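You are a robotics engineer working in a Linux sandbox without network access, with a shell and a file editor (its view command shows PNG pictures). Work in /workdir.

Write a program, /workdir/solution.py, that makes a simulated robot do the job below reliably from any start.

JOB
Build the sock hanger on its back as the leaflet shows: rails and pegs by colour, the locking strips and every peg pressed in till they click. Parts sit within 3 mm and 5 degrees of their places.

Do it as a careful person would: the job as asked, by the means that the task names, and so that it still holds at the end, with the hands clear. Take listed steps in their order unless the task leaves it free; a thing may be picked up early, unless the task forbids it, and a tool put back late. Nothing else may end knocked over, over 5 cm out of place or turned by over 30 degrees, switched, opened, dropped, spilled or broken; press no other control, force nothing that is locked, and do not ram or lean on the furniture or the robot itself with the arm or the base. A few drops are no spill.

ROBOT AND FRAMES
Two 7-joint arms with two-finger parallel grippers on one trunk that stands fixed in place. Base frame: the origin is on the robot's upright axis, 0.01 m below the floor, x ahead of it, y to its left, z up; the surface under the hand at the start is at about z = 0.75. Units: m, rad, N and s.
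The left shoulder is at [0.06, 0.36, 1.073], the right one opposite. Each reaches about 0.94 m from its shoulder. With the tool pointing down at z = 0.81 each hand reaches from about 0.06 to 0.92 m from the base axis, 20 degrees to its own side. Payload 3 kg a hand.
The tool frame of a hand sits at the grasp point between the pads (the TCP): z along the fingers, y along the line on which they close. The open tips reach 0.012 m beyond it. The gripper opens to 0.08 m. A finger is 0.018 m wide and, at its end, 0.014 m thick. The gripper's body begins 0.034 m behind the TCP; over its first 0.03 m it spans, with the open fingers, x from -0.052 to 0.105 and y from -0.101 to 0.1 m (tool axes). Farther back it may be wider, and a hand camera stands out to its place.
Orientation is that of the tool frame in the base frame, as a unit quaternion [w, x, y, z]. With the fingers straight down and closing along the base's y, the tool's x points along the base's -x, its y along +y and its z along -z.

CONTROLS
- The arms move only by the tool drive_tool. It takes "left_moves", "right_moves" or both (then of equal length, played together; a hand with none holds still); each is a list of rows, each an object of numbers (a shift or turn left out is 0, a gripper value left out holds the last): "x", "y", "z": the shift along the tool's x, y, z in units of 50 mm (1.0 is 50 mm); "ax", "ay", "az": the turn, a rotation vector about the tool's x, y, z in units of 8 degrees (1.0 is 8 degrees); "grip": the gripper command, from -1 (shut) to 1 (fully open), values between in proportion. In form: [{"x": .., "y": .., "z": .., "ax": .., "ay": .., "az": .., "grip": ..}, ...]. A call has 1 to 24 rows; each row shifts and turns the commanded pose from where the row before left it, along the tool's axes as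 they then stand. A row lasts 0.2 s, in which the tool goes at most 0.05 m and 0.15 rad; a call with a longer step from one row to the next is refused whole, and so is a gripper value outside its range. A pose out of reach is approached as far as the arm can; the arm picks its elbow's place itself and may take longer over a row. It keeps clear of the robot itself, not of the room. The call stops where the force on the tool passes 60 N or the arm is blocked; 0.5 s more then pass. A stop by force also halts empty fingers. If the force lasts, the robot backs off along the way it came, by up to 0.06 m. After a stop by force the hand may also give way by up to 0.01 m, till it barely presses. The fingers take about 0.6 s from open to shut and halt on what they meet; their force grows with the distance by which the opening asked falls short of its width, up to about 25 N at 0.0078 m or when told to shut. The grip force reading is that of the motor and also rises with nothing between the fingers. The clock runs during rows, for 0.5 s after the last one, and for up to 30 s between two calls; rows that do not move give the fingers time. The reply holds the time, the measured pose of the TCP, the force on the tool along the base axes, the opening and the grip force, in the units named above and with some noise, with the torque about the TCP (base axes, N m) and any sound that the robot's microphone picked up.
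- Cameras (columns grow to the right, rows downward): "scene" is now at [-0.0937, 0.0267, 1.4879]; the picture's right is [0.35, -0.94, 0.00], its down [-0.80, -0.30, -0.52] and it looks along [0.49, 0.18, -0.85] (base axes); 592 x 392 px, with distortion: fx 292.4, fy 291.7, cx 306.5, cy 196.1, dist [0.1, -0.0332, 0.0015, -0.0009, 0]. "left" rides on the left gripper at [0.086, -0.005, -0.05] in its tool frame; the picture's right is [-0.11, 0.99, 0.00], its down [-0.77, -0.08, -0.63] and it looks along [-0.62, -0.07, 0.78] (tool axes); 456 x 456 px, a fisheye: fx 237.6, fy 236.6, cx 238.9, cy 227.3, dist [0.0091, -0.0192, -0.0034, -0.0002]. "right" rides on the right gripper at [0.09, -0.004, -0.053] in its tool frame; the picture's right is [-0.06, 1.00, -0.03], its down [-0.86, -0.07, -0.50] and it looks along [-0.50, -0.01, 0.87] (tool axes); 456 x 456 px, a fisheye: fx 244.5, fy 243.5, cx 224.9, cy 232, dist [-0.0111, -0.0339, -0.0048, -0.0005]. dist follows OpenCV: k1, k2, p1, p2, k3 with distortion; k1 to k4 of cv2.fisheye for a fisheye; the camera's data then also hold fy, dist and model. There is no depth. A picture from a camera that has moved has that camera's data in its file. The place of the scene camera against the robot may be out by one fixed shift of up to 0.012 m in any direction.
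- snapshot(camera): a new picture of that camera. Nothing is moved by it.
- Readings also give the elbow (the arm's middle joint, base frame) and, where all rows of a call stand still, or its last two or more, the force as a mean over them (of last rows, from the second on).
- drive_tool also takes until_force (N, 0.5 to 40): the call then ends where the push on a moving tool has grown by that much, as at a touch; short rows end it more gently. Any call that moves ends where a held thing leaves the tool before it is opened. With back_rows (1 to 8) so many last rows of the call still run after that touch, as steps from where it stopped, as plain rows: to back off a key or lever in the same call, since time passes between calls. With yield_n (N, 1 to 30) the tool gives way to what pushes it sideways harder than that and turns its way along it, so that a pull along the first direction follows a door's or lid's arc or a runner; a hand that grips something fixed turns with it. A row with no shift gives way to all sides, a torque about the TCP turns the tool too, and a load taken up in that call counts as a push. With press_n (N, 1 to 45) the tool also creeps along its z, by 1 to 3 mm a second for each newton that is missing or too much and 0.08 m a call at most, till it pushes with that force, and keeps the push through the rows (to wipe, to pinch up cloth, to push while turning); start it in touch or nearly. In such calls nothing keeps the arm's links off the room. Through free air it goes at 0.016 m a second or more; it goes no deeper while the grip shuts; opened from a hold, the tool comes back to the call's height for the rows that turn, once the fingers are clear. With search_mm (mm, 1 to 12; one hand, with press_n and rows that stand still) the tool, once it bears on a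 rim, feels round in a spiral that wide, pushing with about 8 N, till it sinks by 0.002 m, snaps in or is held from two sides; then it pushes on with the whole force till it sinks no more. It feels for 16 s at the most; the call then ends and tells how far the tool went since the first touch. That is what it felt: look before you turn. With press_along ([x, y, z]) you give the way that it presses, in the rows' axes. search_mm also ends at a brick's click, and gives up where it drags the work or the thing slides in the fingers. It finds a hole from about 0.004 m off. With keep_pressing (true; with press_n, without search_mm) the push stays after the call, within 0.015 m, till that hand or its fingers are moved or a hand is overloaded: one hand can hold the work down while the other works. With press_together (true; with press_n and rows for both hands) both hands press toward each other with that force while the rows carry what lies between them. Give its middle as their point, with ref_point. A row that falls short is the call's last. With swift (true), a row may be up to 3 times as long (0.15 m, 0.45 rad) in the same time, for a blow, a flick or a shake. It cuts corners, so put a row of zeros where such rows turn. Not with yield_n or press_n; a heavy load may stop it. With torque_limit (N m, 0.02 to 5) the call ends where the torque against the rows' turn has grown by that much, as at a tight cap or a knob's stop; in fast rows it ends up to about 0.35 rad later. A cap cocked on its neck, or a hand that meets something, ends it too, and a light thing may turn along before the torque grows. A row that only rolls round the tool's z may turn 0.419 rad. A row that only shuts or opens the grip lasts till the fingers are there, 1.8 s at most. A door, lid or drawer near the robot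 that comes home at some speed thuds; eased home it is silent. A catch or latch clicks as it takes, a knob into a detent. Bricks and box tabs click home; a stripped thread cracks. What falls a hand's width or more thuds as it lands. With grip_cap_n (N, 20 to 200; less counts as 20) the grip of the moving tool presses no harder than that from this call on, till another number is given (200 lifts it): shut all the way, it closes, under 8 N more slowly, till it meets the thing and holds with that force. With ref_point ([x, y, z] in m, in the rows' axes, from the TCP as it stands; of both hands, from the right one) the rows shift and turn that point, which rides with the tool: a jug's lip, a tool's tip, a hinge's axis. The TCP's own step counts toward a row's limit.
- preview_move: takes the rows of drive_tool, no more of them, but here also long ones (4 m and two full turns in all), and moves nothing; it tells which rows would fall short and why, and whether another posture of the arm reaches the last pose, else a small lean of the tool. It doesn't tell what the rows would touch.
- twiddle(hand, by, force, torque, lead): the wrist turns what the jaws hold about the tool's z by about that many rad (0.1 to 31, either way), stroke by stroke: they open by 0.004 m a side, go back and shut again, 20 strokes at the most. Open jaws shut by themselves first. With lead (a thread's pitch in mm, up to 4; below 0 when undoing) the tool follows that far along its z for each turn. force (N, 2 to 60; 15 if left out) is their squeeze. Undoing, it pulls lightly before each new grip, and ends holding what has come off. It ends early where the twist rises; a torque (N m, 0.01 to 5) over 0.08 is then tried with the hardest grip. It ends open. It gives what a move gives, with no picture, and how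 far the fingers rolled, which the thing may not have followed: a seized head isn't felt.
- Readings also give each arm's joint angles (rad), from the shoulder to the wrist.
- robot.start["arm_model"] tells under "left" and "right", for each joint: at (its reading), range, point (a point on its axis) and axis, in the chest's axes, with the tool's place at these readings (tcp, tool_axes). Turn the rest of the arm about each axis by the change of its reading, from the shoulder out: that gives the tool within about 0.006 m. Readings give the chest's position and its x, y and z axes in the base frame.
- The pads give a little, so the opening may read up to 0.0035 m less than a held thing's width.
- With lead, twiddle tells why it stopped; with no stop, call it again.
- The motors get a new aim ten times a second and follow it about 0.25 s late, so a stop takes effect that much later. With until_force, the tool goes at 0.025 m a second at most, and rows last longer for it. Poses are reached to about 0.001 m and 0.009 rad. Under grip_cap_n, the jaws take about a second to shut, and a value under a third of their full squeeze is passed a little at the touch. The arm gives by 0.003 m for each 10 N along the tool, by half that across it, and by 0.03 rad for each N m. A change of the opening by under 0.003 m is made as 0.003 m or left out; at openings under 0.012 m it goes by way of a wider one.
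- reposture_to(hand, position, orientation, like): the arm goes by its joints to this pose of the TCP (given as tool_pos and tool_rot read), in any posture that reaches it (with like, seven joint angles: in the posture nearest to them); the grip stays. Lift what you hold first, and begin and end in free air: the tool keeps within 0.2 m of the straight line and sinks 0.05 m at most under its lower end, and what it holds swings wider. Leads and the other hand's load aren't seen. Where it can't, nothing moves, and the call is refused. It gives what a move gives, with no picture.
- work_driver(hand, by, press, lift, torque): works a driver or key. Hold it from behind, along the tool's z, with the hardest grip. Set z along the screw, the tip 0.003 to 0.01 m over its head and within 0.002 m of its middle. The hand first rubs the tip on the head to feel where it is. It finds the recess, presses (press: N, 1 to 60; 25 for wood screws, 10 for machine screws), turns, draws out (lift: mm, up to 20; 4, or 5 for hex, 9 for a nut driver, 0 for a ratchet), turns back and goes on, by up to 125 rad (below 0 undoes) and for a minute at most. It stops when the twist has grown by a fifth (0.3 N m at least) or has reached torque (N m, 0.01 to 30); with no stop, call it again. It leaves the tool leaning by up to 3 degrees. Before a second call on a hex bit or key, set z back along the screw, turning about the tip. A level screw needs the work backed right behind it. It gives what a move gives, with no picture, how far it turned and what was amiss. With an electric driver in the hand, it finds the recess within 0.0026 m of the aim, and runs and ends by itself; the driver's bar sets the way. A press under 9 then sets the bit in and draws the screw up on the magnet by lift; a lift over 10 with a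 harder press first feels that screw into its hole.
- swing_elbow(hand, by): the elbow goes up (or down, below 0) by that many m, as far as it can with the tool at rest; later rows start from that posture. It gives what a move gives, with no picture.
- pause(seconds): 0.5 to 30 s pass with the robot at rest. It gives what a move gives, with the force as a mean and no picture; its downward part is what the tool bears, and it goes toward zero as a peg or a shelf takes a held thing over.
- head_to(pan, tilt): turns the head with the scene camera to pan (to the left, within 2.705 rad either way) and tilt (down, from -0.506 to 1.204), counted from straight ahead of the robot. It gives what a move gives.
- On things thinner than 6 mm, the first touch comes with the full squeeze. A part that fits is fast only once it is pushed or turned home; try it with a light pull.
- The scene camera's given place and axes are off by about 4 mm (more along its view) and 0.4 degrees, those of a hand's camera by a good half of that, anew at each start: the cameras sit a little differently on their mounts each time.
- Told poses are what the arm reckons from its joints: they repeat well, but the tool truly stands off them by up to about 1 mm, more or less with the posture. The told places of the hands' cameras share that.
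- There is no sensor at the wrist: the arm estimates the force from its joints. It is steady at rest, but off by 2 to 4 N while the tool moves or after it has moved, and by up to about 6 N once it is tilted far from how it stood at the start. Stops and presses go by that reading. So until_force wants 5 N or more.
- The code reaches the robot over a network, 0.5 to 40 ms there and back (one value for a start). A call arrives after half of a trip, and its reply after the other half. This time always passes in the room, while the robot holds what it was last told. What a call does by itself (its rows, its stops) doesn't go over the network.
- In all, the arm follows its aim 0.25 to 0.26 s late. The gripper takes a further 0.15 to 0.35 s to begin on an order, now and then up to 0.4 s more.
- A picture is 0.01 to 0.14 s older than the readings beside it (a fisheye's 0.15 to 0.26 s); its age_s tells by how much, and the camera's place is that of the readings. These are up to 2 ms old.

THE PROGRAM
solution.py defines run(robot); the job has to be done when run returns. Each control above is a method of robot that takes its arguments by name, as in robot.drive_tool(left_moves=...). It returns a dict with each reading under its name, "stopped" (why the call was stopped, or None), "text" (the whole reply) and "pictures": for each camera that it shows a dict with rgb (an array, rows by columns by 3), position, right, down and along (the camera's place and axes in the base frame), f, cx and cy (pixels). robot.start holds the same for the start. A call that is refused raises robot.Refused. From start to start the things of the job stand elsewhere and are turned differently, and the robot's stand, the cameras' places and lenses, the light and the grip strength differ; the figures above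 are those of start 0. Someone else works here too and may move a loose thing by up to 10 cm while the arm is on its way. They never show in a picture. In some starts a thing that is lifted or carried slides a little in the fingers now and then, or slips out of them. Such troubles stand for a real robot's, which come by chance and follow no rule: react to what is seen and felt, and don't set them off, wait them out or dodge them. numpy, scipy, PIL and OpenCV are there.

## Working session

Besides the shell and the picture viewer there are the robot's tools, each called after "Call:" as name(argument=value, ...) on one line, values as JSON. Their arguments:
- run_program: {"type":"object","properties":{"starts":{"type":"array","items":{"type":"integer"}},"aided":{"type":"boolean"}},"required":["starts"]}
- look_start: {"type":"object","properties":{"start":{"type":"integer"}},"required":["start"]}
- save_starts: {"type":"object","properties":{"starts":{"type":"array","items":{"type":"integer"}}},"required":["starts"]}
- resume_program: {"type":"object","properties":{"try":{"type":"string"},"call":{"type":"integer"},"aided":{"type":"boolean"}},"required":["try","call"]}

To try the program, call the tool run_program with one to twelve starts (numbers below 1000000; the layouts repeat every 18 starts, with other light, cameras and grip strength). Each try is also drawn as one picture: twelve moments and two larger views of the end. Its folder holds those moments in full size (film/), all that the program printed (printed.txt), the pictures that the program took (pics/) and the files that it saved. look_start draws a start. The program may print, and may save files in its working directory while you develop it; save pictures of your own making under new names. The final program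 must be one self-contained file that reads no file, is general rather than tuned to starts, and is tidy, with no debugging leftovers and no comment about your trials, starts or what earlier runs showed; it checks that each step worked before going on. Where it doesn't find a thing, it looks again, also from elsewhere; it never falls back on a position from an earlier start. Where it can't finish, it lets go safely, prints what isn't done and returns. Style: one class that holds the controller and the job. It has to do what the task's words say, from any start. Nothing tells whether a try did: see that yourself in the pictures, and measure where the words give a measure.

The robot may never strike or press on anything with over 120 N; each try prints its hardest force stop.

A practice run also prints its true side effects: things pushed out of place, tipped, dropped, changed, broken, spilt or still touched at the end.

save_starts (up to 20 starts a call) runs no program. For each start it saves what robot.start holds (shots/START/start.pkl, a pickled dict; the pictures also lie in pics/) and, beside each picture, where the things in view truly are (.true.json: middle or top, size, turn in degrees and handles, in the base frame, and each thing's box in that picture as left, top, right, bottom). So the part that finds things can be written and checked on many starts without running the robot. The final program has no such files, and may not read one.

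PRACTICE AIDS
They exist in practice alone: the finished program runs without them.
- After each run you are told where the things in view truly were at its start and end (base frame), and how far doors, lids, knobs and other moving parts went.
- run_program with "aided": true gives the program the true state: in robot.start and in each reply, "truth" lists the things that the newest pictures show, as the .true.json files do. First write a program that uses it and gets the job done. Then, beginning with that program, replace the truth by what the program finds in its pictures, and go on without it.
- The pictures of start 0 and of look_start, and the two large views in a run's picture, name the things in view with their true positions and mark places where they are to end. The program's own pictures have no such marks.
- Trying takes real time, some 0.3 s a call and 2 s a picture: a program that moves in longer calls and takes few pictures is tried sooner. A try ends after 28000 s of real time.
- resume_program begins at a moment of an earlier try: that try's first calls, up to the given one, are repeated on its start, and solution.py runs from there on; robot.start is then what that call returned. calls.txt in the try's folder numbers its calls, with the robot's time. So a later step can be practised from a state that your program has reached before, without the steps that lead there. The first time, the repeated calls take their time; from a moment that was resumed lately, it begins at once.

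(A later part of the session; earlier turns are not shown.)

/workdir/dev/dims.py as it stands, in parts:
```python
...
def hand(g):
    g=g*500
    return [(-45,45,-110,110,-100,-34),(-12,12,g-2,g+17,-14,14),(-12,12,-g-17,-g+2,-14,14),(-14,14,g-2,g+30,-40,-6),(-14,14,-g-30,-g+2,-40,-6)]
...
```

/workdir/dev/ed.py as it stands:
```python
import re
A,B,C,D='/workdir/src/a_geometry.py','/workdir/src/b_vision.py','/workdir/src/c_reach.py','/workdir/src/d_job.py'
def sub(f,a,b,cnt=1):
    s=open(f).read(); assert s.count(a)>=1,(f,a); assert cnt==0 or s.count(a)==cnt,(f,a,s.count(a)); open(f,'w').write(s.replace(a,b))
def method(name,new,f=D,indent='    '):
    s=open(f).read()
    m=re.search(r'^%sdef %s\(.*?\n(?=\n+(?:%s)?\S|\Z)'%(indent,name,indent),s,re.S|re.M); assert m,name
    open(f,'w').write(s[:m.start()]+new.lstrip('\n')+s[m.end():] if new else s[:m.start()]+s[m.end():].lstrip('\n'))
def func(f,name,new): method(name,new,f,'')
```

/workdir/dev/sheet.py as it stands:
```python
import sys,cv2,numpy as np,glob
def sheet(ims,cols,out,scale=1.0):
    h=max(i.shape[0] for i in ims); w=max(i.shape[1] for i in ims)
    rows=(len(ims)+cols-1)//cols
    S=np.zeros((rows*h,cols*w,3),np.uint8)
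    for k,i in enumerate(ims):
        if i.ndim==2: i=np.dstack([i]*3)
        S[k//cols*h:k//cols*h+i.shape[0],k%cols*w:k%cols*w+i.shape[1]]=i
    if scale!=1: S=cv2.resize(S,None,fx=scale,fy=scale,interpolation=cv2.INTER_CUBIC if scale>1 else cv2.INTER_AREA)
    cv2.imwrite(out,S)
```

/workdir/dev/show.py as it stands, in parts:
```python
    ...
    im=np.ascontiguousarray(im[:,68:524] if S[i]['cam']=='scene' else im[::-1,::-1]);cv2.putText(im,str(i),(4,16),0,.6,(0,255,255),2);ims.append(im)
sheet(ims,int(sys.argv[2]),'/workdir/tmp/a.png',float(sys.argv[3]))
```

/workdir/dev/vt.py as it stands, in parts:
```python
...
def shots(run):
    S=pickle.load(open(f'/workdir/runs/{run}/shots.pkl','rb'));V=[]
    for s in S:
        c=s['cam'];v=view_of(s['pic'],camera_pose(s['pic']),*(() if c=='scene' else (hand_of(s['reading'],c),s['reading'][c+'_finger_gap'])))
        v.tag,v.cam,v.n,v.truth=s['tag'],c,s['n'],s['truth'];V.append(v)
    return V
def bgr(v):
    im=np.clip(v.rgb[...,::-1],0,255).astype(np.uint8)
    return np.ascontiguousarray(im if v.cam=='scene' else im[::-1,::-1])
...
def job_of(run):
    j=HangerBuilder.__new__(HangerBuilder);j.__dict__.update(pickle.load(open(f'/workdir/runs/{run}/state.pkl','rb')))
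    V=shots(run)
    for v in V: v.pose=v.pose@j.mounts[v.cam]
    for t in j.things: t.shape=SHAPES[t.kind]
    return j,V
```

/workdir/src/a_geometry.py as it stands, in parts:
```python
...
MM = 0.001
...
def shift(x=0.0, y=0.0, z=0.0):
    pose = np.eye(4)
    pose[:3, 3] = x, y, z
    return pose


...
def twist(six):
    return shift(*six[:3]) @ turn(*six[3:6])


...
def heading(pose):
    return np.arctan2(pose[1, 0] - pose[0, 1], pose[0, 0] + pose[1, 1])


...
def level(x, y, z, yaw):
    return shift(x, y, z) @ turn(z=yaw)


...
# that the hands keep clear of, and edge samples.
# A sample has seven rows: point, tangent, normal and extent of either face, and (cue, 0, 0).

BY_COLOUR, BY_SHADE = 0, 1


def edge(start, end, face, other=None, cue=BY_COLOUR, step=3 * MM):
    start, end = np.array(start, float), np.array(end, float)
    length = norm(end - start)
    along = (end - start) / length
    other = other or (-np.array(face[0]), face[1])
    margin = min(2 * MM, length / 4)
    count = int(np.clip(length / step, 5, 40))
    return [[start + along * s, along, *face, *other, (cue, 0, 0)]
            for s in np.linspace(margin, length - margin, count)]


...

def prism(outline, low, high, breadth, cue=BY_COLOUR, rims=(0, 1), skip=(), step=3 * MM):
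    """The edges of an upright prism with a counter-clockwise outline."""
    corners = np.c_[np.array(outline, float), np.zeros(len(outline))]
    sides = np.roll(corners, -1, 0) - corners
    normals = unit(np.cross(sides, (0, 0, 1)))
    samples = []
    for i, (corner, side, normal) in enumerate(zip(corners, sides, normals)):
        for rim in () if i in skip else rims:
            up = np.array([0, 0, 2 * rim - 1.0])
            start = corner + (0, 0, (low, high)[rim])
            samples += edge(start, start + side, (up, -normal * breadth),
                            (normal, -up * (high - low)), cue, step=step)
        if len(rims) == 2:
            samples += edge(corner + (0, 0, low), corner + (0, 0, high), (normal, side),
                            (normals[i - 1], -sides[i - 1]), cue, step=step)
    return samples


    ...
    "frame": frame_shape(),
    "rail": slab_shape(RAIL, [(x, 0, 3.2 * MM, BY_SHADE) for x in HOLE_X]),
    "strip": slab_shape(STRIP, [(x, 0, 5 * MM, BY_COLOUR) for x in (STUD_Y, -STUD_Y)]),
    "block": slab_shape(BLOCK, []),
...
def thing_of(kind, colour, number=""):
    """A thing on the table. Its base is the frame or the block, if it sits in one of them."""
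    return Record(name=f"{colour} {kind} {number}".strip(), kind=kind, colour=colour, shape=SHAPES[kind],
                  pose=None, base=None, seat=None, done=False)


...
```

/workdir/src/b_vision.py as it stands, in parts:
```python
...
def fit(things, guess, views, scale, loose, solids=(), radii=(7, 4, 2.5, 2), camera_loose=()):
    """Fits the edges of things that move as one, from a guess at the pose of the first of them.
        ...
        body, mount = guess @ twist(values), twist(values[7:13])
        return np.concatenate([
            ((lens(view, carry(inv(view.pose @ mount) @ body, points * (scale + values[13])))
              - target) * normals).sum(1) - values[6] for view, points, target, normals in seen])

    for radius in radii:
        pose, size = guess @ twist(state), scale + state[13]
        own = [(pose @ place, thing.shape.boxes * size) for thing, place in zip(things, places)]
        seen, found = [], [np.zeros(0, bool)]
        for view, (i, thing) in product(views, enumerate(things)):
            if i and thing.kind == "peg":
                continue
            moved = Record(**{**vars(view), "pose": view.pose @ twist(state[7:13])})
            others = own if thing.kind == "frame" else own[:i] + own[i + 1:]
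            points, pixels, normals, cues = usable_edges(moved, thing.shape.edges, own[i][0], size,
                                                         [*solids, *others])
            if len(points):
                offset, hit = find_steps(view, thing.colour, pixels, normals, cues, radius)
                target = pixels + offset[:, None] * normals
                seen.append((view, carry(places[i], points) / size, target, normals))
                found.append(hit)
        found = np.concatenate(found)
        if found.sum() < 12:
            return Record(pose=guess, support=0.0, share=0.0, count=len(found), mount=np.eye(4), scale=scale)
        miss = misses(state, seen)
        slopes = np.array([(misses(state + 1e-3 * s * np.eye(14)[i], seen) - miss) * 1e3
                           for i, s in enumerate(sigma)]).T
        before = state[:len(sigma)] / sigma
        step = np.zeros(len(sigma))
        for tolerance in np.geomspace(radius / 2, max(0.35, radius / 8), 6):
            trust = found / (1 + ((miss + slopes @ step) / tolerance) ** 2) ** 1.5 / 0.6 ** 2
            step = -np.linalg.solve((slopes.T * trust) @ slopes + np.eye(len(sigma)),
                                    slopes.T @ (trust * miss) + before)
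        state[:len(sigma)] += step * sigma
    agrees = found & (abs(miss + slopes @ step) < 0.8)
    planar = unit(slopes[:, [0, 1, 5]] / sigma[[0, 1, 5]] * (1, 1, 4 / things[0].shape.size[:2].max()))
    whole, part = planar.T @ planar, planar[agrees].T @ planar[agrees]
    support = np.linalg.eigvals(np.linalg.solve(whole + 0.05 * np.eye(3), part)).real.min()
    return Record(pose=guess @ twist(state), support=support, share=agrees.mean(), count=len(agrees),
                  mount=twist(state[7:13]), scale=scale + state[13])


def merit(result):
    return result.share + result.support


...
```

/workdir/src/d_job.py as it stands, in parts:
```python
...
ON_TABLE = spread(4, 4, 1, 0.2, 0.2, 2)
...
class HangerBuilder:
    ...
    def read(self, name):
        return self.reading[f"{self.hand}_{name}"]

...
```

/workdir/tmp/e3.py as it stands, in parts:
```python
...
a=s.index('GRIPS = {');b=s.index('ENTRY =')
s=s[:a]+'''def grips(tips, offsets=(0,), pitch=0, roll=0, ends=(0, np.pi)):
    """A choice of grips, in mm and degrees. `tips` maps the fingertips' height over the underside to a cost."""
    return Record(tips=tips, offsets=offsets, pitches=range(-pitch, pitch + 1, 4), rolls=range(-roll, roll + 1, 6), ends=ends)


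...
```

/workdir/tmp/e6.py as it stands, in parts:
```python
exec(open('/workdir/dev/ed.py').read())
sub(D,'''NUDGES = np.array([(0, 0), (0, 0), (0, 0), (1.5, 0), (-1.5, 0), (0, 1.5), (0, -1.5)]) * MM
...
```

```bash
cd /workdir && for r in 73 74 75; do grep snapshot runs/026_start$r/trace.txt | grep lost | grep -v scene | awk '{printf "%s%s ", $1,$4}' | cut -c1-420; echo; done; python3 - <<'EOF'
exec(open('/workdir/dev/vt.py').read())
for r,c in (('026_start72','green'),('026_start73','blue'),('026_start74','yellow'),('026_start75','green')):
    S=pickle.load(open(f'/workdir/runs/{r}/shots.pkl','rb'));last=None
    for i,s in enumerate(S):
        if s['tag']!='lost %s rail'%c: continue
        t=[t for t in s['truth'] or [] if t['name']==c+' rail']
        if t:
            k=(t[0]['tilt'],round(t[0]['centre'][2],3))
            if k!=last: print(r,i,s['n'],t[0] if last is None else k)
            last=k
EOF
```

```text
57#23 59#24 61#25 91#32 93#33 95#34 125#41 127#42 129#43 147#46 149#47 151#48 175#51 177#52 179#53 192#56 194#57 196#58 201#61 203#62 205#63 227#66 229#67 231#68 256#71 258#72 260#73 282#76 284#77 286#78 310#81 312#82 314#83 336#86 338#87 340#88 362#91 364#92 366#93 388#96 390#97 392#98 397#101 399#102 401#103 423#106 425#107 427#108 449#111 451#112 453#113 475#116 477#117 479#118 484#121 486#122 488#123 512#126 514#

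57#23 59#24 61#25 74#28 76#29 78#30 106#37 108#38 110#39 119#42 121#43 123#44 135#47 137#48 139#49 187#56 189#57 191#58 223#65 225#66 227#67 246#70 248#71 250#72 260#75 262#76 264#77 274#80 276#81 278#82 288#85 290#86 292#87 302#90 304#91 306#92 316#95 318#96 320#97 330#100 332#101 334#102 344#105 346#106 348#107 358#110 360#111 362#112 372#115 374#116 376#117 386#120 388#121 390#122 400#125 402#126 404#127 414#130 4

57#23 59#24 61#25 118#37 120#38 122#39 146#42 148#43 150#44 155#47 157#48 159#49 177#52 179#53 181#54 212#61 214#62 216#63 221#66 223#67 225#68 230#71 232#72 234#73 239#76 241#77 243#78 267#81 269#82 271#83 295#86 297#87 299#88 323#91 325#92 327#93 351#96 353#97 355#98 379#101 381#102 383#103 407#106 409#107 411#108 435#111 437#112 439#113 463#116 465#117 467#118 491#121 493#122 495#123 519#126 521#127 523#128 547#13

026_start72 33 92 {'name': 'green rail', 'centre': [0.416, 0.482, 0.758], 'size': [0.017, 0.198, 0.015], 'yaw': 108.0, 'tilt': 90, 'foot_top_z': [0.75, 0.767]}
026_start73 41 125 {'name': 'blue rail', 'centre': [0.584, 0.124, 0.77], 'size': [0.016, 0.181, 0.013], 'yaw': -83.0, 'tilt': 171, 'foot_top_z': [0.75, 0.791]}
026_start73 46 147 (169, 0.772)
026_start73 51 175 (180, 0.756)
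026_start74 65 223 {'name': 'yellow rail', 'centre': [0.831, 0.157, 0.758], 'size': [0.016, 0.188, 0.014], 'yaw': -147.0, 'tilt': 169, 'foot_top_z': [0.74, 0.776]}
026_start74 70 246 (85, 0.762)
026_start74 148 479 (180, 0.755)
026_start74 173 537 (0, 0.007)
026_start75 81 267 {'name': 'green rail', 'centre': [0.437, 0.292, 0.747], 'size': [0.015, 0.175, 0.013], 'yaw': 85.0, 'tilt': 180, 'foot_top_z': [0.741, 0.754]}
```

```bash
cd /workdir && python3 - <<'EOF'
exec(open('/workdir/dev/vt.py').read())
ims=[]
for r,idx in (('026_start72',(32,33)),('026_start73',(42,51,52)),('026_start74',(23,24,66,71)),('026_start75',(24,38,62))):
    V=shots(r)
    for i in idx:
        im=bgr(V[i]);cv2.putText(im,r[-2:]+' %d'%i,(4,16),0,.6,(0,255,255),2);ims.append(im)
sheet(ims,4,'/workdir/tmp/a.png',1.0)
EOF
```

```text
(no output)
```

View /workdir/tmp/a.png

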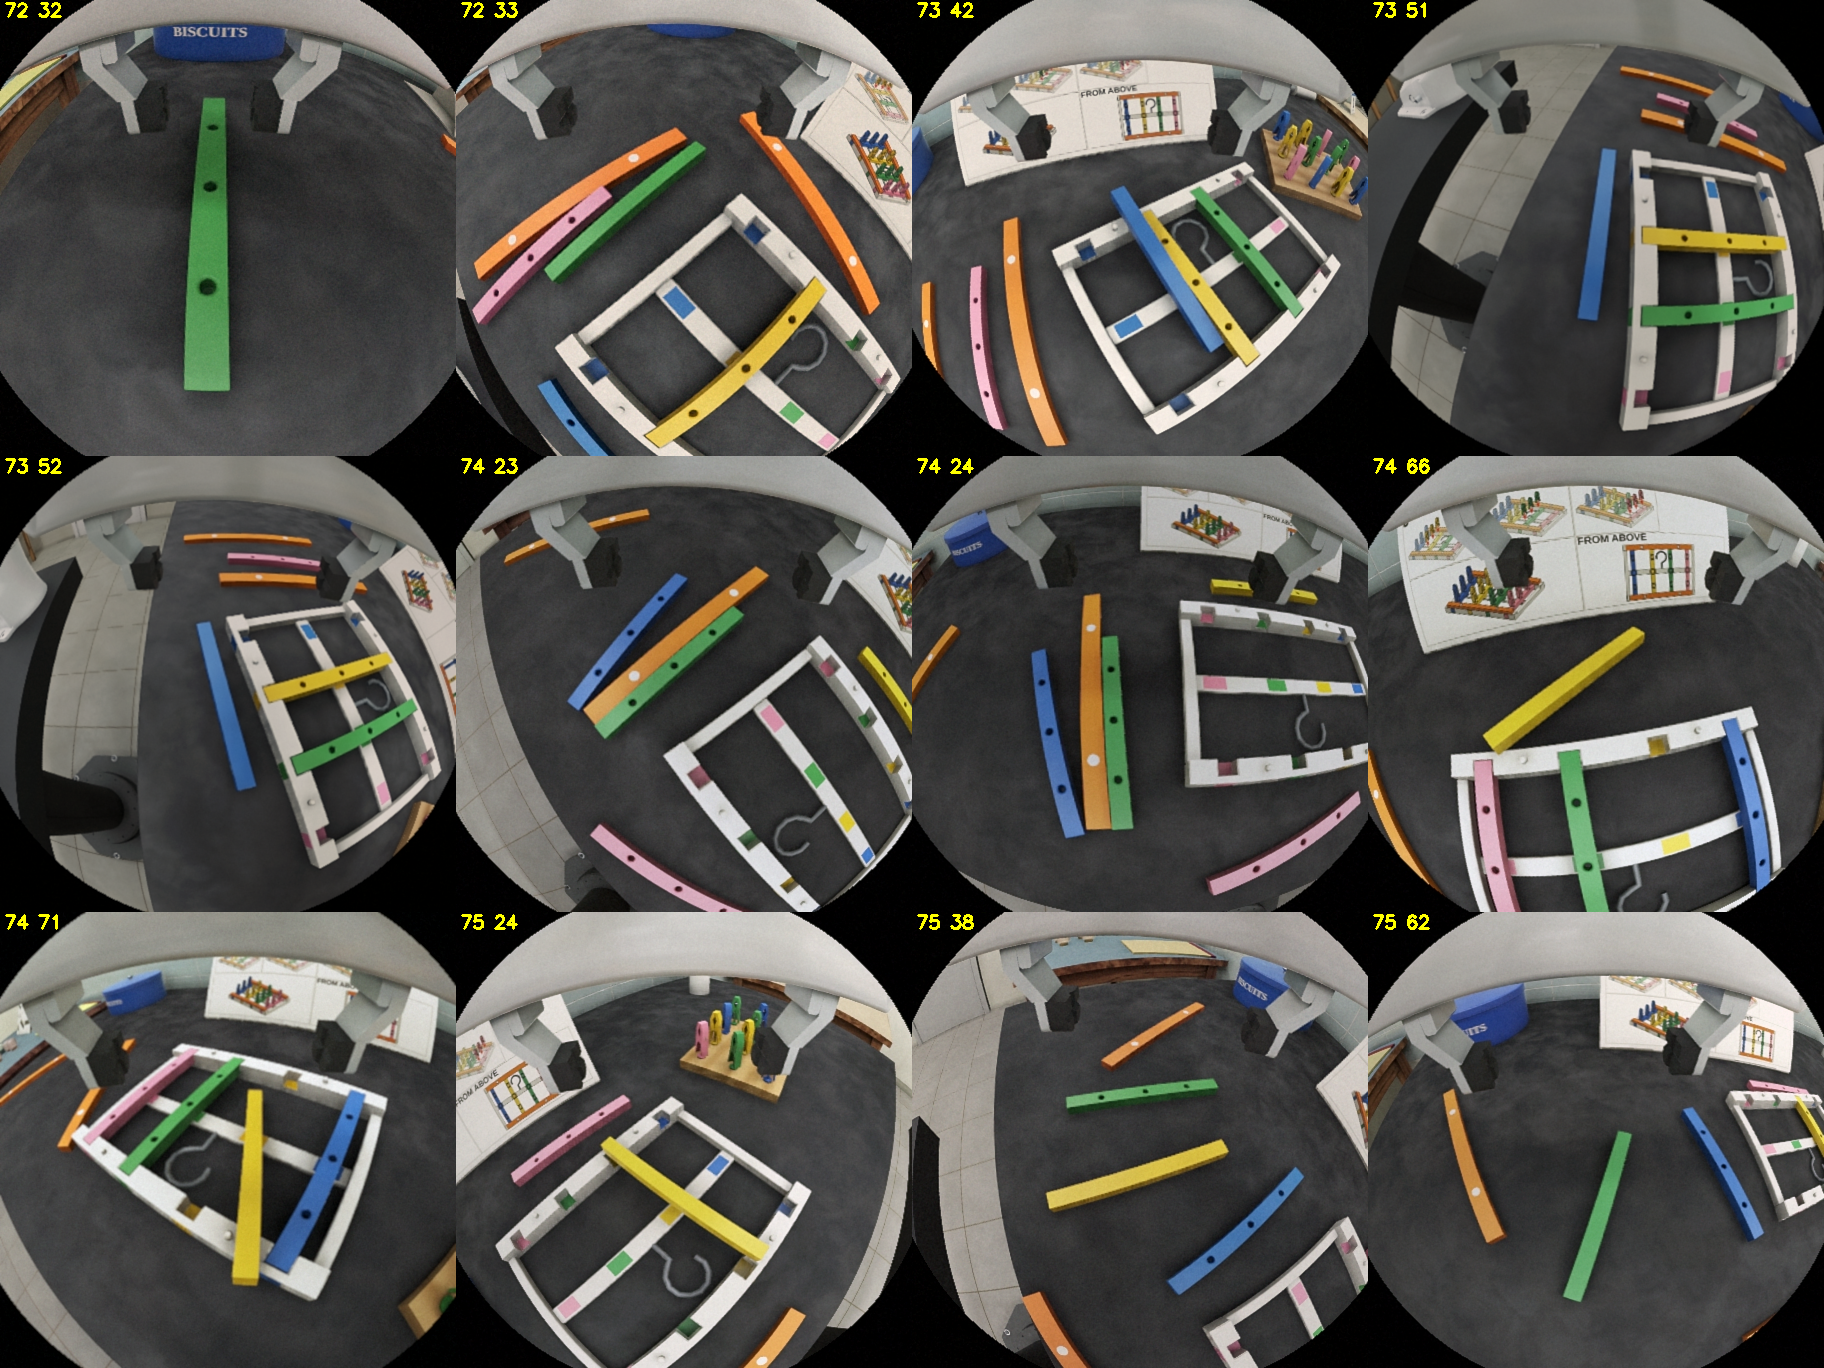

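```bash
cd /workdir && python3 dev/tr.py 026_start72 98 22 | grep -v "^ fit white\|^ fit wood"; echo;  python3 dev/tr.py 026_start73 131 16; echo; python3 dev/tr.py 026_start74 252 7; python3 dev/tr.py 026_start74 266 7;  python3 dev/tr.py 026_start74 294 7
```

```text
98 l 22 445.2 492.0 815.2 y -162.3 L-0.4 -0.1 F [-0.2 0.5 -0.9] g24.8 0.0 
99 snapshot left #37 take green rail
 fit green rail 1 v 1 at [416.3 482.1 750.] -162.0 d [0.1 0.39 -0.08 0.01 0.01 -0.04] sup 0.81 share 0.93 n 102
100 l 2 445.1 491.5 802.7 y -161.9 L0.2 -0.0 F [0.2 0.3 -0.2] g24.8 0.0 
101 l 1 uf12 444.4 491.0 765.4 y -161.9 L0.3 -0.1 F [0.0 0.2 0.5] g24.8 0.0 
102 l 1 {'grip_cap_n': 36} 444.3 491.0 765.4 y -161.9 L0.3 -0.1 F [0.0 0.9 0.1] g14.0 29.5 
103 l 3 444.8 490.7 781.3 y -161.9 L0.2 -0.0 F [0.5 0.1 0.3] g14.0 29.4 
-- hand over green rail
104 l 24 425.4 91.4 933.4 y -30.4 L-31.7 -18.0 F [-0.1 2.0 -1.3] g14.0 29.6 
105 l 9 420.7 0.4 960.5 y 0.0 L-44.7 -0.0 F [-0.5 2.8 -0.7] g14.0 29.5 
106 r 24 404.3 -363.7 1045.5 y 83.4 L3.2 -26.7 F [0.5 0.9 0.0] g33.5 0.1 
107 r 19 503.0 -96.5 1046.5 y 179.8 L-45.0 0.0 F [0.2 -0.1 -1.6] g33.5 0.1 
108 r 3 uf12 502.7 -11.4 960.9 y 179.8 L-45.0 0.0 F [0.6 0.4 -1.3] g33.5 0.0 
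109 r 1 {'grip_cap_n': 36} 503.0 -12.3 961.2 y -179.9 L-45.0 0.0 F [0.1 0.0 -0.3] g16.2 30.8 
110 l 1 420.7 0.7 959.3 y 0.0 L-44.7 -0.0 F [-0.7 2.3 -1.6] g35.1 0.0 
111 l 9 420.5 85.3 1044.5 y 0.0 L-44.7 -0.0 F [-0.3 2.0 -1.5] g35.1 0.0 
112 l 23 254.5 776.1 1042.0 y 65.1 L0.2 -0.1 F [0.6 1.0 -0.2] g35.1 0.1 
113 r 24 433.4 153.0 869.8 y 62.4 L5.9 -11.6 F [-0.9 -0.2 -1.9] g16.2 30.1 {'right hand out of reach approached as far as the arm can': 'row 22 (row 22: joint 1 at its end (1 is at the shoulder); shor
114 r 9 433.3 153.0 869.5 y 61.9 L5.9 -11.6 F [0.3 -0.4 -1.9] g16.2 30.5 {'right hand out of reach approached as far as the arm can': 'row 1 (row 1: joint 1 at its end (1 is at the shoulder); short by
115 snapshot right #38 line green rail
 fit green rail 1 v 1 at [458. 202.3 862.2] -118.4 d [0.38 -1.28 -2.19 0.15 0.17 -0.16] sup 0.58 share 0.82 n 103
 fit green rail 1 v 1 at [458.7 204. 861.5] -118.5 d [-1.24 -1.28 -3.25 0.03 0.26 -0.23] sup 0.61 share 0.89 n 104
 hold changed [0.38 -1.28 -2.19 0.15 0.17 -0.16]
116 r 13 433.8 151.9 869.6 y 61.5 L5.9 -11.7 F [-0.7 -0.7 -1.8] g16.2 30.5 {'right hand out of reach approached as far as the arm can': 'row 2 (row 2: joint 1 at its end (1 is at the shoulder); short 
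117 r 7 uf7 434.7 152.1 868.3 y 61.0 L5.9 -11.6 F [-1.4 0.0 -1.1] g16.2 30.1 {'right hand out of reach approached as far as the arm can': 'row 1 (row 1: joint 1 at its end (1 is at the shoulder); shor
118 r 16 {'press_n': 10 'press_along': [-0.0007454696032261437 -0.002999498250840804 0.99999522363125]} 432.2 152.8 852.5 y 61.0 L5.9 -11.6 F [-0.6 0.5 -1.5] g16.2 29.9 {'right hand out of reach appro
119 r 7 uf7 432.1 152.4 852.5 y 60.6 L6.0 -11.6 F [-1.4 0.9 -3.0] g16.2 30.4 {'right hand out of reach approached as far as the arm can': 'row 1 (row 1: joint 1 2 at its end (1 is at the shoulder); sh

131 l 22 605.7 137.3 834.0 y -174.8 L13.3 8.4 F [1.9 -1.6 -0.2] g31.0 0.0 
132 snapshot left #45 take blue rail
 fit blue rail 1 v 1 at [585.7 122.7 761.] -173.6 d [1.16 0.77 -0.11 -0.01 0.02 0.04] sup 0.69 share 0.76 n 98
133 l 2 605.7 134.5 822.6 y -174.6 L13.3 8.2 F [3.7 -0.2 -1.0] g31.0 0.0 
134 l 1 uf12 612.1 126.1 784.2 y -174.7 L13.3 8.2 F [3.1 -0.4 0.0] g31.0 0.1 
135 l 1 {'grip_cap_n': 36} 612.3 125.8 784.5 y -174.2 L12.8 7.9 F [2.0 1.1 -1.2] g15.0 31.7 
136 l 3 611.9 125.9 801.0 y -174.2 L12.8 7.8 F [2.2 0.5 -0.3] g15.0 31.3 
-- hand over blue rail
137 l 24 454.4 29.0 938.4 y -32.3 L-27.9 -19.8 F [3.9 1.8 -1.0] g15.0 31.1 
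138 l 9 418.8 6.5 962.1 y -0.2 L-39.3 -0.4 F [4.5 -0.4 0.6] g15.0 31.4 
139 r 24 407.1 -346.5 1051.6 y 87.2 L0.8 -24.2 F [2.9 -3.3 1.1] g31.5 0.0 
140 r 18 499.7 -84.5 1055.1 y 179.5 L-38.9 0.5 F [1.9 -2.3 1.0] g31.5 0.1 
141 r 3 uf12 500.4 -9.1 963.4 y -180.0 L-38.9 0.5 F [2.9 -2.1 3.0] g31.5 0.1 
142 r 1 {'grip_cap_n': 36} 501.0 -8.8 963.8 y 179.4 L-39.3 0.1 F [3.2 -1.9 4.6] g13.2 31.8 
143 l 1 418.9 6.5 962.4 y 0.0 L-39.5 -0.0 F [3.9 0.9 -1.8] g33.0 0.1 
144 l 8 418.8 82.6 1055.0 y 0.0 L-39.5 -0.0 F [3.7 0.7 -2.0] g33.0 0.0 
145 l 23 254.7 777.3 1044.2 y 65.0 L0.1 -0.1 F [2.8 -1.3 -0.6] g33.0 0.0 
-- LOST blue rail
146 r 24 447.9 11.9 911.1 y 95.0 L-0.0 10.4 F [1.4 -1.1 -0.3] g80.0 0.1 {'heard': 'thud'}

252 r 8 609.8 82.6 880.7 y 33.9 L7.2 -4.6 F [-2.5 -0.1 0.8] g24.5 0.1 {'right hand out of reach approached as far as the arm can': 'row 2 (row 2: joint 1 at its end (1 is at the shoulder); short by 0.
253 snapshot right #74 take yellow rail
 fit yellow rail 1 v 1 at [635.5 93.3 752.3] 24.8 d [-0.93 -0.38 0.53 0. 0.02 -0.02] sup 0.95 share 0.97 n 101
254 r 3 610.1 82.1 878.9 y 33.3 L6.9 -4.0 F [-2.4 1.5 2.0] g24.5 0.0 {'right hand out of reach approached as far as the arm can': 'row 1 (row 1: joint 1 at its end (1 is at the shoulder); short by 0.0
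255 r 3 uf12 610.6 80.9 877.4 y 33.3 L6.9 -4.0 F [-2.5 0.8 1.4] g24.5 0.0 {'right hand out of reach approached as far as the arm can': 'row 1 (row 1: joint 1 at its end (1 is at the shoulder); short b
256 r 1 {'grip_cap_n': 36} 610.6 82.0 877.5 y 33.3 L6.9 -4.0 F [-2.2 0.3 1.7] g0.0 24.0 
257 r 1 610.6 82.0 877.5 y 33.3 L6.9 -4.0 F [-2.4 0.3 1.7] g25.0 0.1 
258 r 5 610.6 74.6 926.5 y 33.3 L6.9 -4.0 F [-0.8 -1.0 0.0] g25.0 0.1 
-- LOST yellow rail
266 r 9 612.7 75.2 926.8 y 36.5 L6.0 -3.9 F [-2.6 -2.5 -1.4] g31.5 0.0 {'right hand out of reach approached as far as the arm can': 'row 2 (row 2: joint 1 at its end (1 is at the shoulder); short by 0
267 snapshot right #79 take yellow rail
 fit yellow rail 1 v 1 at [633.6 90.7 763.4] -154.5 d [-0.19 0.2 -0.04 -0.01 -0. -0.01] sup 0.90 share 0.95 n 56
268 r 4 612.8 75.2 925.5 y 36.5 L5.7 -3.3 F [-2.9 -2.8 0.0] g31.5 0.0 {'right hand out of reach approached as far as the arm can': 'row 1 (row 1: joint 1 at its end (1 is at the shoulder); short by 0.
269 r 4 uf12 613.2 74.7 923.9 y 36.4 L5.9 -3.5 F [-1.6 -1.2 0.0] g31.5 0.0 {'right hand out of reach approached as far as the arm can': 'row 1 (row 1: joint 1 at its end (1 is at the shoulder); short 
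270 r 1 {'grip_cap_n': 36} 613.2 74.7 923.8 y 36.2 L5.9 -3.5 F [-1.3 -0.6 0.3] g0.0 23.5 
271 r 1 613.2 74.7 923.8 y 36.2 L5.9 -3.5 F [-1.2 -0.6 0.2] g32.0 0.0 
272 r 5 613.7 68.4 973.3 y 36.2 L5.9 -3.5 F [-1.8 -1.7 -1.9] g32.0 0.0 
-- LOST yellow rail
294 r 11 618.4 62.0 1002.2 y 35.1 L4.4 -2.8 F [-2.3 -1.3 -0.6] g31.3 0.0 {'right hand out of reach approached as far as the arm can': 'row 2 (row 2: joint 1 at its end (1 is at the shoulder); short by
295 snapshot right #89 take yellow rail
 fit yellow rail 1 v 1 at [638.7 97.2 737.5] -156.0 d [-0.09 -0.38 -0.49 0. -0.03 0.03] sup 0.90 share 0.96 n 45
296 r 6 618.7 62.9 989.9 y 34.0 L4.5 -2.7 F [-2.3 -1.2 -0.6] g31.3 0.1 {'right hand out of reach approached as far as the arm can': 'row 1 (row 1: joint 1 at its end (1 is at the shoulder); short by 0
297 r 6 uf12 619.3 62.7 975.7 y 33.0 L4.4 -2.5 F [-2.3 -2.1 0.3] g31.3 0.1 {'right hand out of reach approached as far as the arm can': 'row 1 (row 1: joint 1 at its end (1 is at the shoulder); short 
298 r 1 {'grip_cap_n': 36} 619.4 62.7 975.7 y 33.0 L4.4 -2.5 F [-2.2 -2.1 0.4] g0.0 24.2 
299 r 1 619.4 62.7 975.7 y 33.0 L4.4 -2.5 F [-2.3 -2.0 0.1] g32.0 0.0 
300 r 5 619.3 58.2 1026.5 y 33.0 L4.4 -2.5 F [-1.8 -2.2 -1.7] g32.0 0.0 
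-- LOST yellow rail
```

```bash
cd /workdir && python3 - <<'EOF'
exec(open('/workdir/dev/vt.py').read())
st=pickle.load(open('/workdir/shots/0/start.pkl','rb'))
print([j['range'] for j in st['arm_model']['right']['joints']] if 'joints' in st['arm_model']['right'] else st['arm_model']['right'])
for r,idx in (('026_start72',(10,37,38)),('026_start74',(69,70,71,72,74)),('025_start58',(56,61,62,70,80)),('026_start73',(45,46,47,50,51,56))):
    S=pickle.load(open(f'/workdir/runs/{r}/shots.pkl','rb'))
    for i in idx: print(r,i,S[i]['cam'],S[i]['reading']['right_joint angles'],S[i]['reading']['left_joint angles'])
EOF
grep -c "out of reach" runs/02[3-6]*/trace.txt; grep "^113 " runs/026_start72/trace.txt; ls tmp/*.py | tr '\n' ' '; grep -ln "arm_model" tmp/*.py dev/*.py
```

```text
{'at': [0.29042, 0.18518, 0.10001, 1.99805, -0.02234, 0.95923, 0.40143], 'range': [[-2.86234, 2.86234], [-1.72788, 1.72788], [-2.86234, 2.86234], [0.10472, 3.03687], [-2.86234, 2.86234], [-0.57596, 3.12414], [-3.64774, 2.07694]], 'point': [[0.06, -0.36, 0.0], [0.06, -0.36, 0.0], [0.1158, -0.3433, 0.3106], [0.1907, -0.3123, 0.2955], [0.5244, -0.1726, 0.1426], [0.5244, -0.1726, 0.1426], [0.6054, -0.1382, 0.0356]], 'axis': [[0.0, 0.0, 1.0], [-0.2863, 0.9581, 0.0], [0.1765, 0.0527, 0.9829], [-0.379, 0.9252, 0.0184], [0.7537, 0.3201, -0.574], [-0.3909, 0.9204, 0.0001], [0.0001, 0.0001, -1.0]], 'slides': [False, False, False, False, False, False, False], 'tcp': [0.6054, -0.1382, -0.0644], 'tool_axes': [[-1.0, -0.0001, -0.0001], [-0.0001, 1.0, 0.0001], [0.0001, 0.0001, -1.0]]}
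026_start72 10 right [0.529, 0.117, 0.106, 2.36, -0.023, 0.663, 0.016] [-0.625, -0.258, -0.49, 2.398, -0.15, 0.981, 0.117]
026_start72 37 left [-0.258, -0.353, -0.836, 2.396, -0.312, 1.009, 0.244] [0.372, 0.225, -0.609, 2.677, 0.421, 0.304, -3.464]
026_start72 38 right [2.859, -1.623, -1.588, 1.927, -1.648, 1.347, 0.567] [-0.614, -0.262, -0.501, 2.402, -0.155, 0.974, 0.122]
026_start74 69 left [0.504, -1.379, -1.196, 2.288, -1.173, 1.716, 0.853] [0.072, 1.148, 0.276, 0.888, -0.291, 1.262, -0.702]
026_start74 70 right [2.854, -1.627, -1.581, 1.546, -1.578, 1.417, 0.649] [-1.227, -0.23, 0.087, 2.407, 0.024, 0.967, -0.014]
026_start74 71 right [2.855, -1.553, -1.593, 1.545, -1.503, 1.407, 0.648] [-1.227, -0.23, 0.087, 2.407, 0.024, 0.967, -0.014]
026_start74 72 right [2.855, -1.571, -1.573, 1.546, -1.522, 1.429, 0.658] [-1.227, -0.23, 0.087, 2.407, 0.024, 0.967, -0.014]
026_start74 74 right [2.854, -1.599, -1.546, 1.546, -1.552, 1.454, 0.663] [-1.227, -0.23, 0.087, 2.407, 0.024, 0.967, -0.014]
025_start58 56 right [0.368, 0.093, 0.066, 2.346, -0.002, 0.705, 0.005] [-0.344, -0.312, -0.763, 2.398, -0.255, 0.986, 0.195]
025_start58 61 left [-0.307, -0.344, -0.796, 2.4, -0.288, 1.005, 0.223] [0.538, 0.499, -0.124, 2.149, 0.079, 0.546, -1.189]
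025_start58 62 right [2.77, -0.55, -2.178, 2.278, -0.754, 0.672, 1.471] [-1.079, -0.227, -0.054, 2.409, -0.012, 0.958, 0.009]
025_start58 70 right [1.201, 0.595, -0.714, 2.07, 0.613, 0.686, 0.4] [-1.073, -0.227, -0.059, 2.409, -0.014, 0.958, 0.01]
025_start58 80 right [1.197, 0.368, -0.831, 2.435, 0.581, 0.524, 0.216] [-1.068, -0.229, -0.063, 2.409, -0.016, 0.96, 0.012]
026_start73 45 left [-0.487, -0.281, -0.625, 2.398, -0.194, 0.983, 0.15] [-0.204, 0.529, 0.527, 2.22, -0.347, 0.251, -2.489]
026_start73 46 right [2.806, -0.648, -1.923, 2.11, -0.841, 1.115, -0.297] [-1.203, -0.23, 0.066, 2.4, 0.016, 0.97, -0.01]
026_start73 47 right [2.751, -0.518, -1.984, 2.213, -0.667, 0.819, 0.457] [-1.203, -0.23, 0.066, 2.4, 0.016, 0.97, -0.01]
026_start73 50 right [2.717, -0.707, -2.03, 2.391, -1.347, 0.682, 1.194] [-1.201, -0.232, 0.066, 2.402, 0.016, 0.97, -0.01]
026_start73 51 right [2.859, -1.417, -1.59, 1.943, -1.449, 1.581, -0.061] [-1.201, -0.232, 0.059, 2.412, 0.019, 0.963, -0.017]
026_start73 56 right [2.857, -1.377, -1.576, 1.941, -1.407, 1.604, -0.087] [-1.201, -0.232, 0.059, 2.412, 0.019, 0.963, -0.017]
runs/023_start71/trace.txt:0
runs/024_start55/trace.txt:0
runs/024_start57/trace.txt:0
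runs/024_start58/trace.txt:0
runs/024_start59/trace.txt:0
runs/024_start60/trace.txt:29
runs/024_start61/trace.txt:0
runs/024_start62/trace.txt:0
runs/024_start63/trace.txt:0
runs/025_start58/trace.txt:0
runs/025_start64/trace.txt:0
runs/025_start65/trace.txt:0
runs/025_start67/trace.txt:0
runs/025_start68/trace.txt:0
runs/025_start76/trace.txt:0
runs/026_start72/trace.txt:23
runs/026_start73/trace.txt:85
runs/026_start74/trace.txt:102
runs/026_start75/trace.txt:0
113 drive r 24  t 280.9 [0.4334, 0.153, 0.8698] yaw 62.4 lean 5.9 -11.6 F [-0.9, -0.2, -1.9] gap 0.0162 30.1  {'right hand out of reach, approached as far as the arm can': 'row 22 (row 22: joint 1 at its end (1 is at the shoulder); short by 0.011 m and 0.105 rad)'}
tmp/bz.py tmp/bz2.py tmp/col.py tmp/e1.py tmp/e2.py tmp/e3.py tmp/e4.py tmp/e5.py tmp/e6.py tmp/e7.py tmp/ky.py tmp/l1.py tmp/l2.py tmp/l3.py tmp/l4.py tmp/l5.py tmp/l6.py tmp/l7.py tmp/l8.py tmp/m1.py tmp/maps.py tmp/peg_slide.py tmp/prof.py tmp/reach.py tmp/sf.py tmp/sw.py tmp/t1.py tmp/t2.py tmp/t3.py tmp/t4.py tmp/t5.py tmp/t6.py tmp/t7.py tmp/t8.py tmp/t9.py tmp/truth.py tmp/x_fault.py tmp/xr.py tmp/z.py tmp/z2.py tmp/t3.py
```

```bash
cd /workdir && cat > tmp/e7.py <<'EOF'
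exec(open('/workdir/dev/ed.py').read())
sub(A,'''normal and extent of either face, and (cue, 0, 0).

BY_COLOUR, BY_SHADE = 0, 1''','''normal and extent of either face, and (cue, 0, 0).
# Holes and dots are marks: they tell a bar's top from its other faces.

OUTLINE, HOLE, DOT = range(3)''')
sub(A,'def edge(start, end, face, other=None, cue=BY_COLOUR, step=3 * MM):','def edge(start, end, face, other=None, step=3 * MM):')
sub(A,'*face, *other, (cue, 0, 0)]','*face, *other, (OUTLINE, 0, 0)]')
sub(A,'breadth, cue=BY_COLOUR, rims','breadth, rims')
sub(A,', cue, step=step)',', step)',2)
sub(A,'3.2 * MM, BY_SHADE','3.2 * MM, HOLE')
sub(A,'5 * MM, BY_COLOUR','5 * MM, DOT')
sub(B,'BY_SHADE','HOLE')
sub(B,'''        seen, found = [], [np.zeros(0, bool)]''','''        seen, found, marks = [], np.zeros(0, bool), np.zeros(0, bool)''')
sub(B,'''                found.append(hit)
        found = np.concatenate(found)
''','''                found, marks = np.r_[found, hit], np.r_[marks, cues != OUTLINE]
''')
sub(B,'share=0.0, count=len(found), mount','share=0.0, marked=0.0, count=len(found), mount')
sub(B,'''    return Record(pose=guess @ twist(state), support=support, share=agrees.mean(), count=len(agrees),
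                  mount''','''    return Record(pose=guess @ twist(state), support=support, share=agrees[~marks].mean(), count=len(agrees),
                  marked=(agrees[marks] - 0.25).sum() / (marks.sum() + 12), mount''')
EOF
python3 tmp/e7.py; cat > tmp/mk1.py <<'EOF'
exec(open('/workdir/dev/vt.py').read())
import os
for run in sorted(os.listdir('/workdir/runs')):
    if run[:3] not in ('023','024','025'): continue
    j,V=job_of(run);out=[]
    for v in V:
        if not(v.tag.startswith('take') and ('rail' in v.tag or 'strip' in v.tag)) or v.cam=='scene': continue
        part=thing_of(v.tag.split()[2],v.tag.split()[1])
        best=None
        for dx in range(-100,101,10):
            g=v.hand@shift(0,0,-.065);g=level(*g[:2,3],j.table,heading(g))@shift(dx*MM)
            r=fit([part],g,[v],j.scale,ON_TABLE)
            if best is None or merit(r)>merit(best): best=r
        out.append('%s%.2f'%(part.colour[0],best.marked))
    print(run,*out)
EOF
python3 tmp/mk1.py
```

```text
023_start71 g0.60 y0.64 b0.50 p0.63 o0.57 o0.57
024_start55 g0.62 y0.64 b0.61 p0.62 o0.58 o0.58 o0.58
024_start57 y0.64 g0.64 b0.58 p0.63 o0.00 o0.00 o0.58 o0.58
024_start58 y-0.07 y0.00 y0.64 g0.63 b0.62 p0.59 o0.58 o0.57
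024_start59 y0.62 b0.63 p0.64 g0.58 o0.58 o0.58
024_start60 g0.64 y0.64 b0.61 p0.61 o0.57 o0.57
024_start61 g-0.00 g-0.02 g0.58 y0.64 b0.62 p0.64 o0.58 o0.58
024_start62 y0.64 g0.61 p0.64 b0.54 o0.56 o0.48 o-0.20 o-0.18
024_start63 y0.63 g0.63 g0.56
025_start58 y0.64 g0.63 b0.61 p0.54 o0.58 o0.57
025_start64 g0.54 b0.64 p0.60 y0.55 o0.57 o0.54
025_start65 y0.54 g0.63 b0.46 p0.53 o0.56 o0.56
025_start67 y0.00 y0.54 g0.52 b0.52 p0.62 o0.57 o0.57
025_start68 y0.64 g0.61 b0.64 p0.58 o0.57 o0.57
025_start76 y0.64 g0.59 b0.63 p0.59 o0.56 o0.59
```

```bash
cd /workdir && grep -n "marked\|OUTLINE\|HOLE,\|DOT" src/*.py | cut -c1-170 && cat src/*.py | python3 -c "import ast,sys;ast.parse(sys.stdin.read());print('ok')"
```

```text
src/a_geometry.py:123:OUTLINE, HOLE, DOT = range(3)
src/a_geometry.py:133:    return [[start + along * s, along, *face, *other, (OUTLINE, 0, 0)]
src/a_geometry.py:281:    "strip": slab_shape(STRIP, [(x, 0, 5 * MM, DOT) for x in (STUD_Y, -STUD_Y)]),
src/b_vision.py:186:    member = np.where(cues[:, None] == HOLE, shade / (shade.max(1, keepdims=True) + 1),
src/b_vision.py:232:                found, marks = np.r_[found, hit], np.r_[marks, cues != OUTLINE]
src/b_vision.py:234:            return Record(pose=guess, support=0.0, share=0.0, marked=0.0, count=len(found), mount=np.eye(4), scale=scale)
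src/b_vision.py:250:                  marked=(agrees[marks] - 0.25).sum() / (marks.sum() + 12), mount=twist(state[7:13]), scale=scale + state[13])
ok
```

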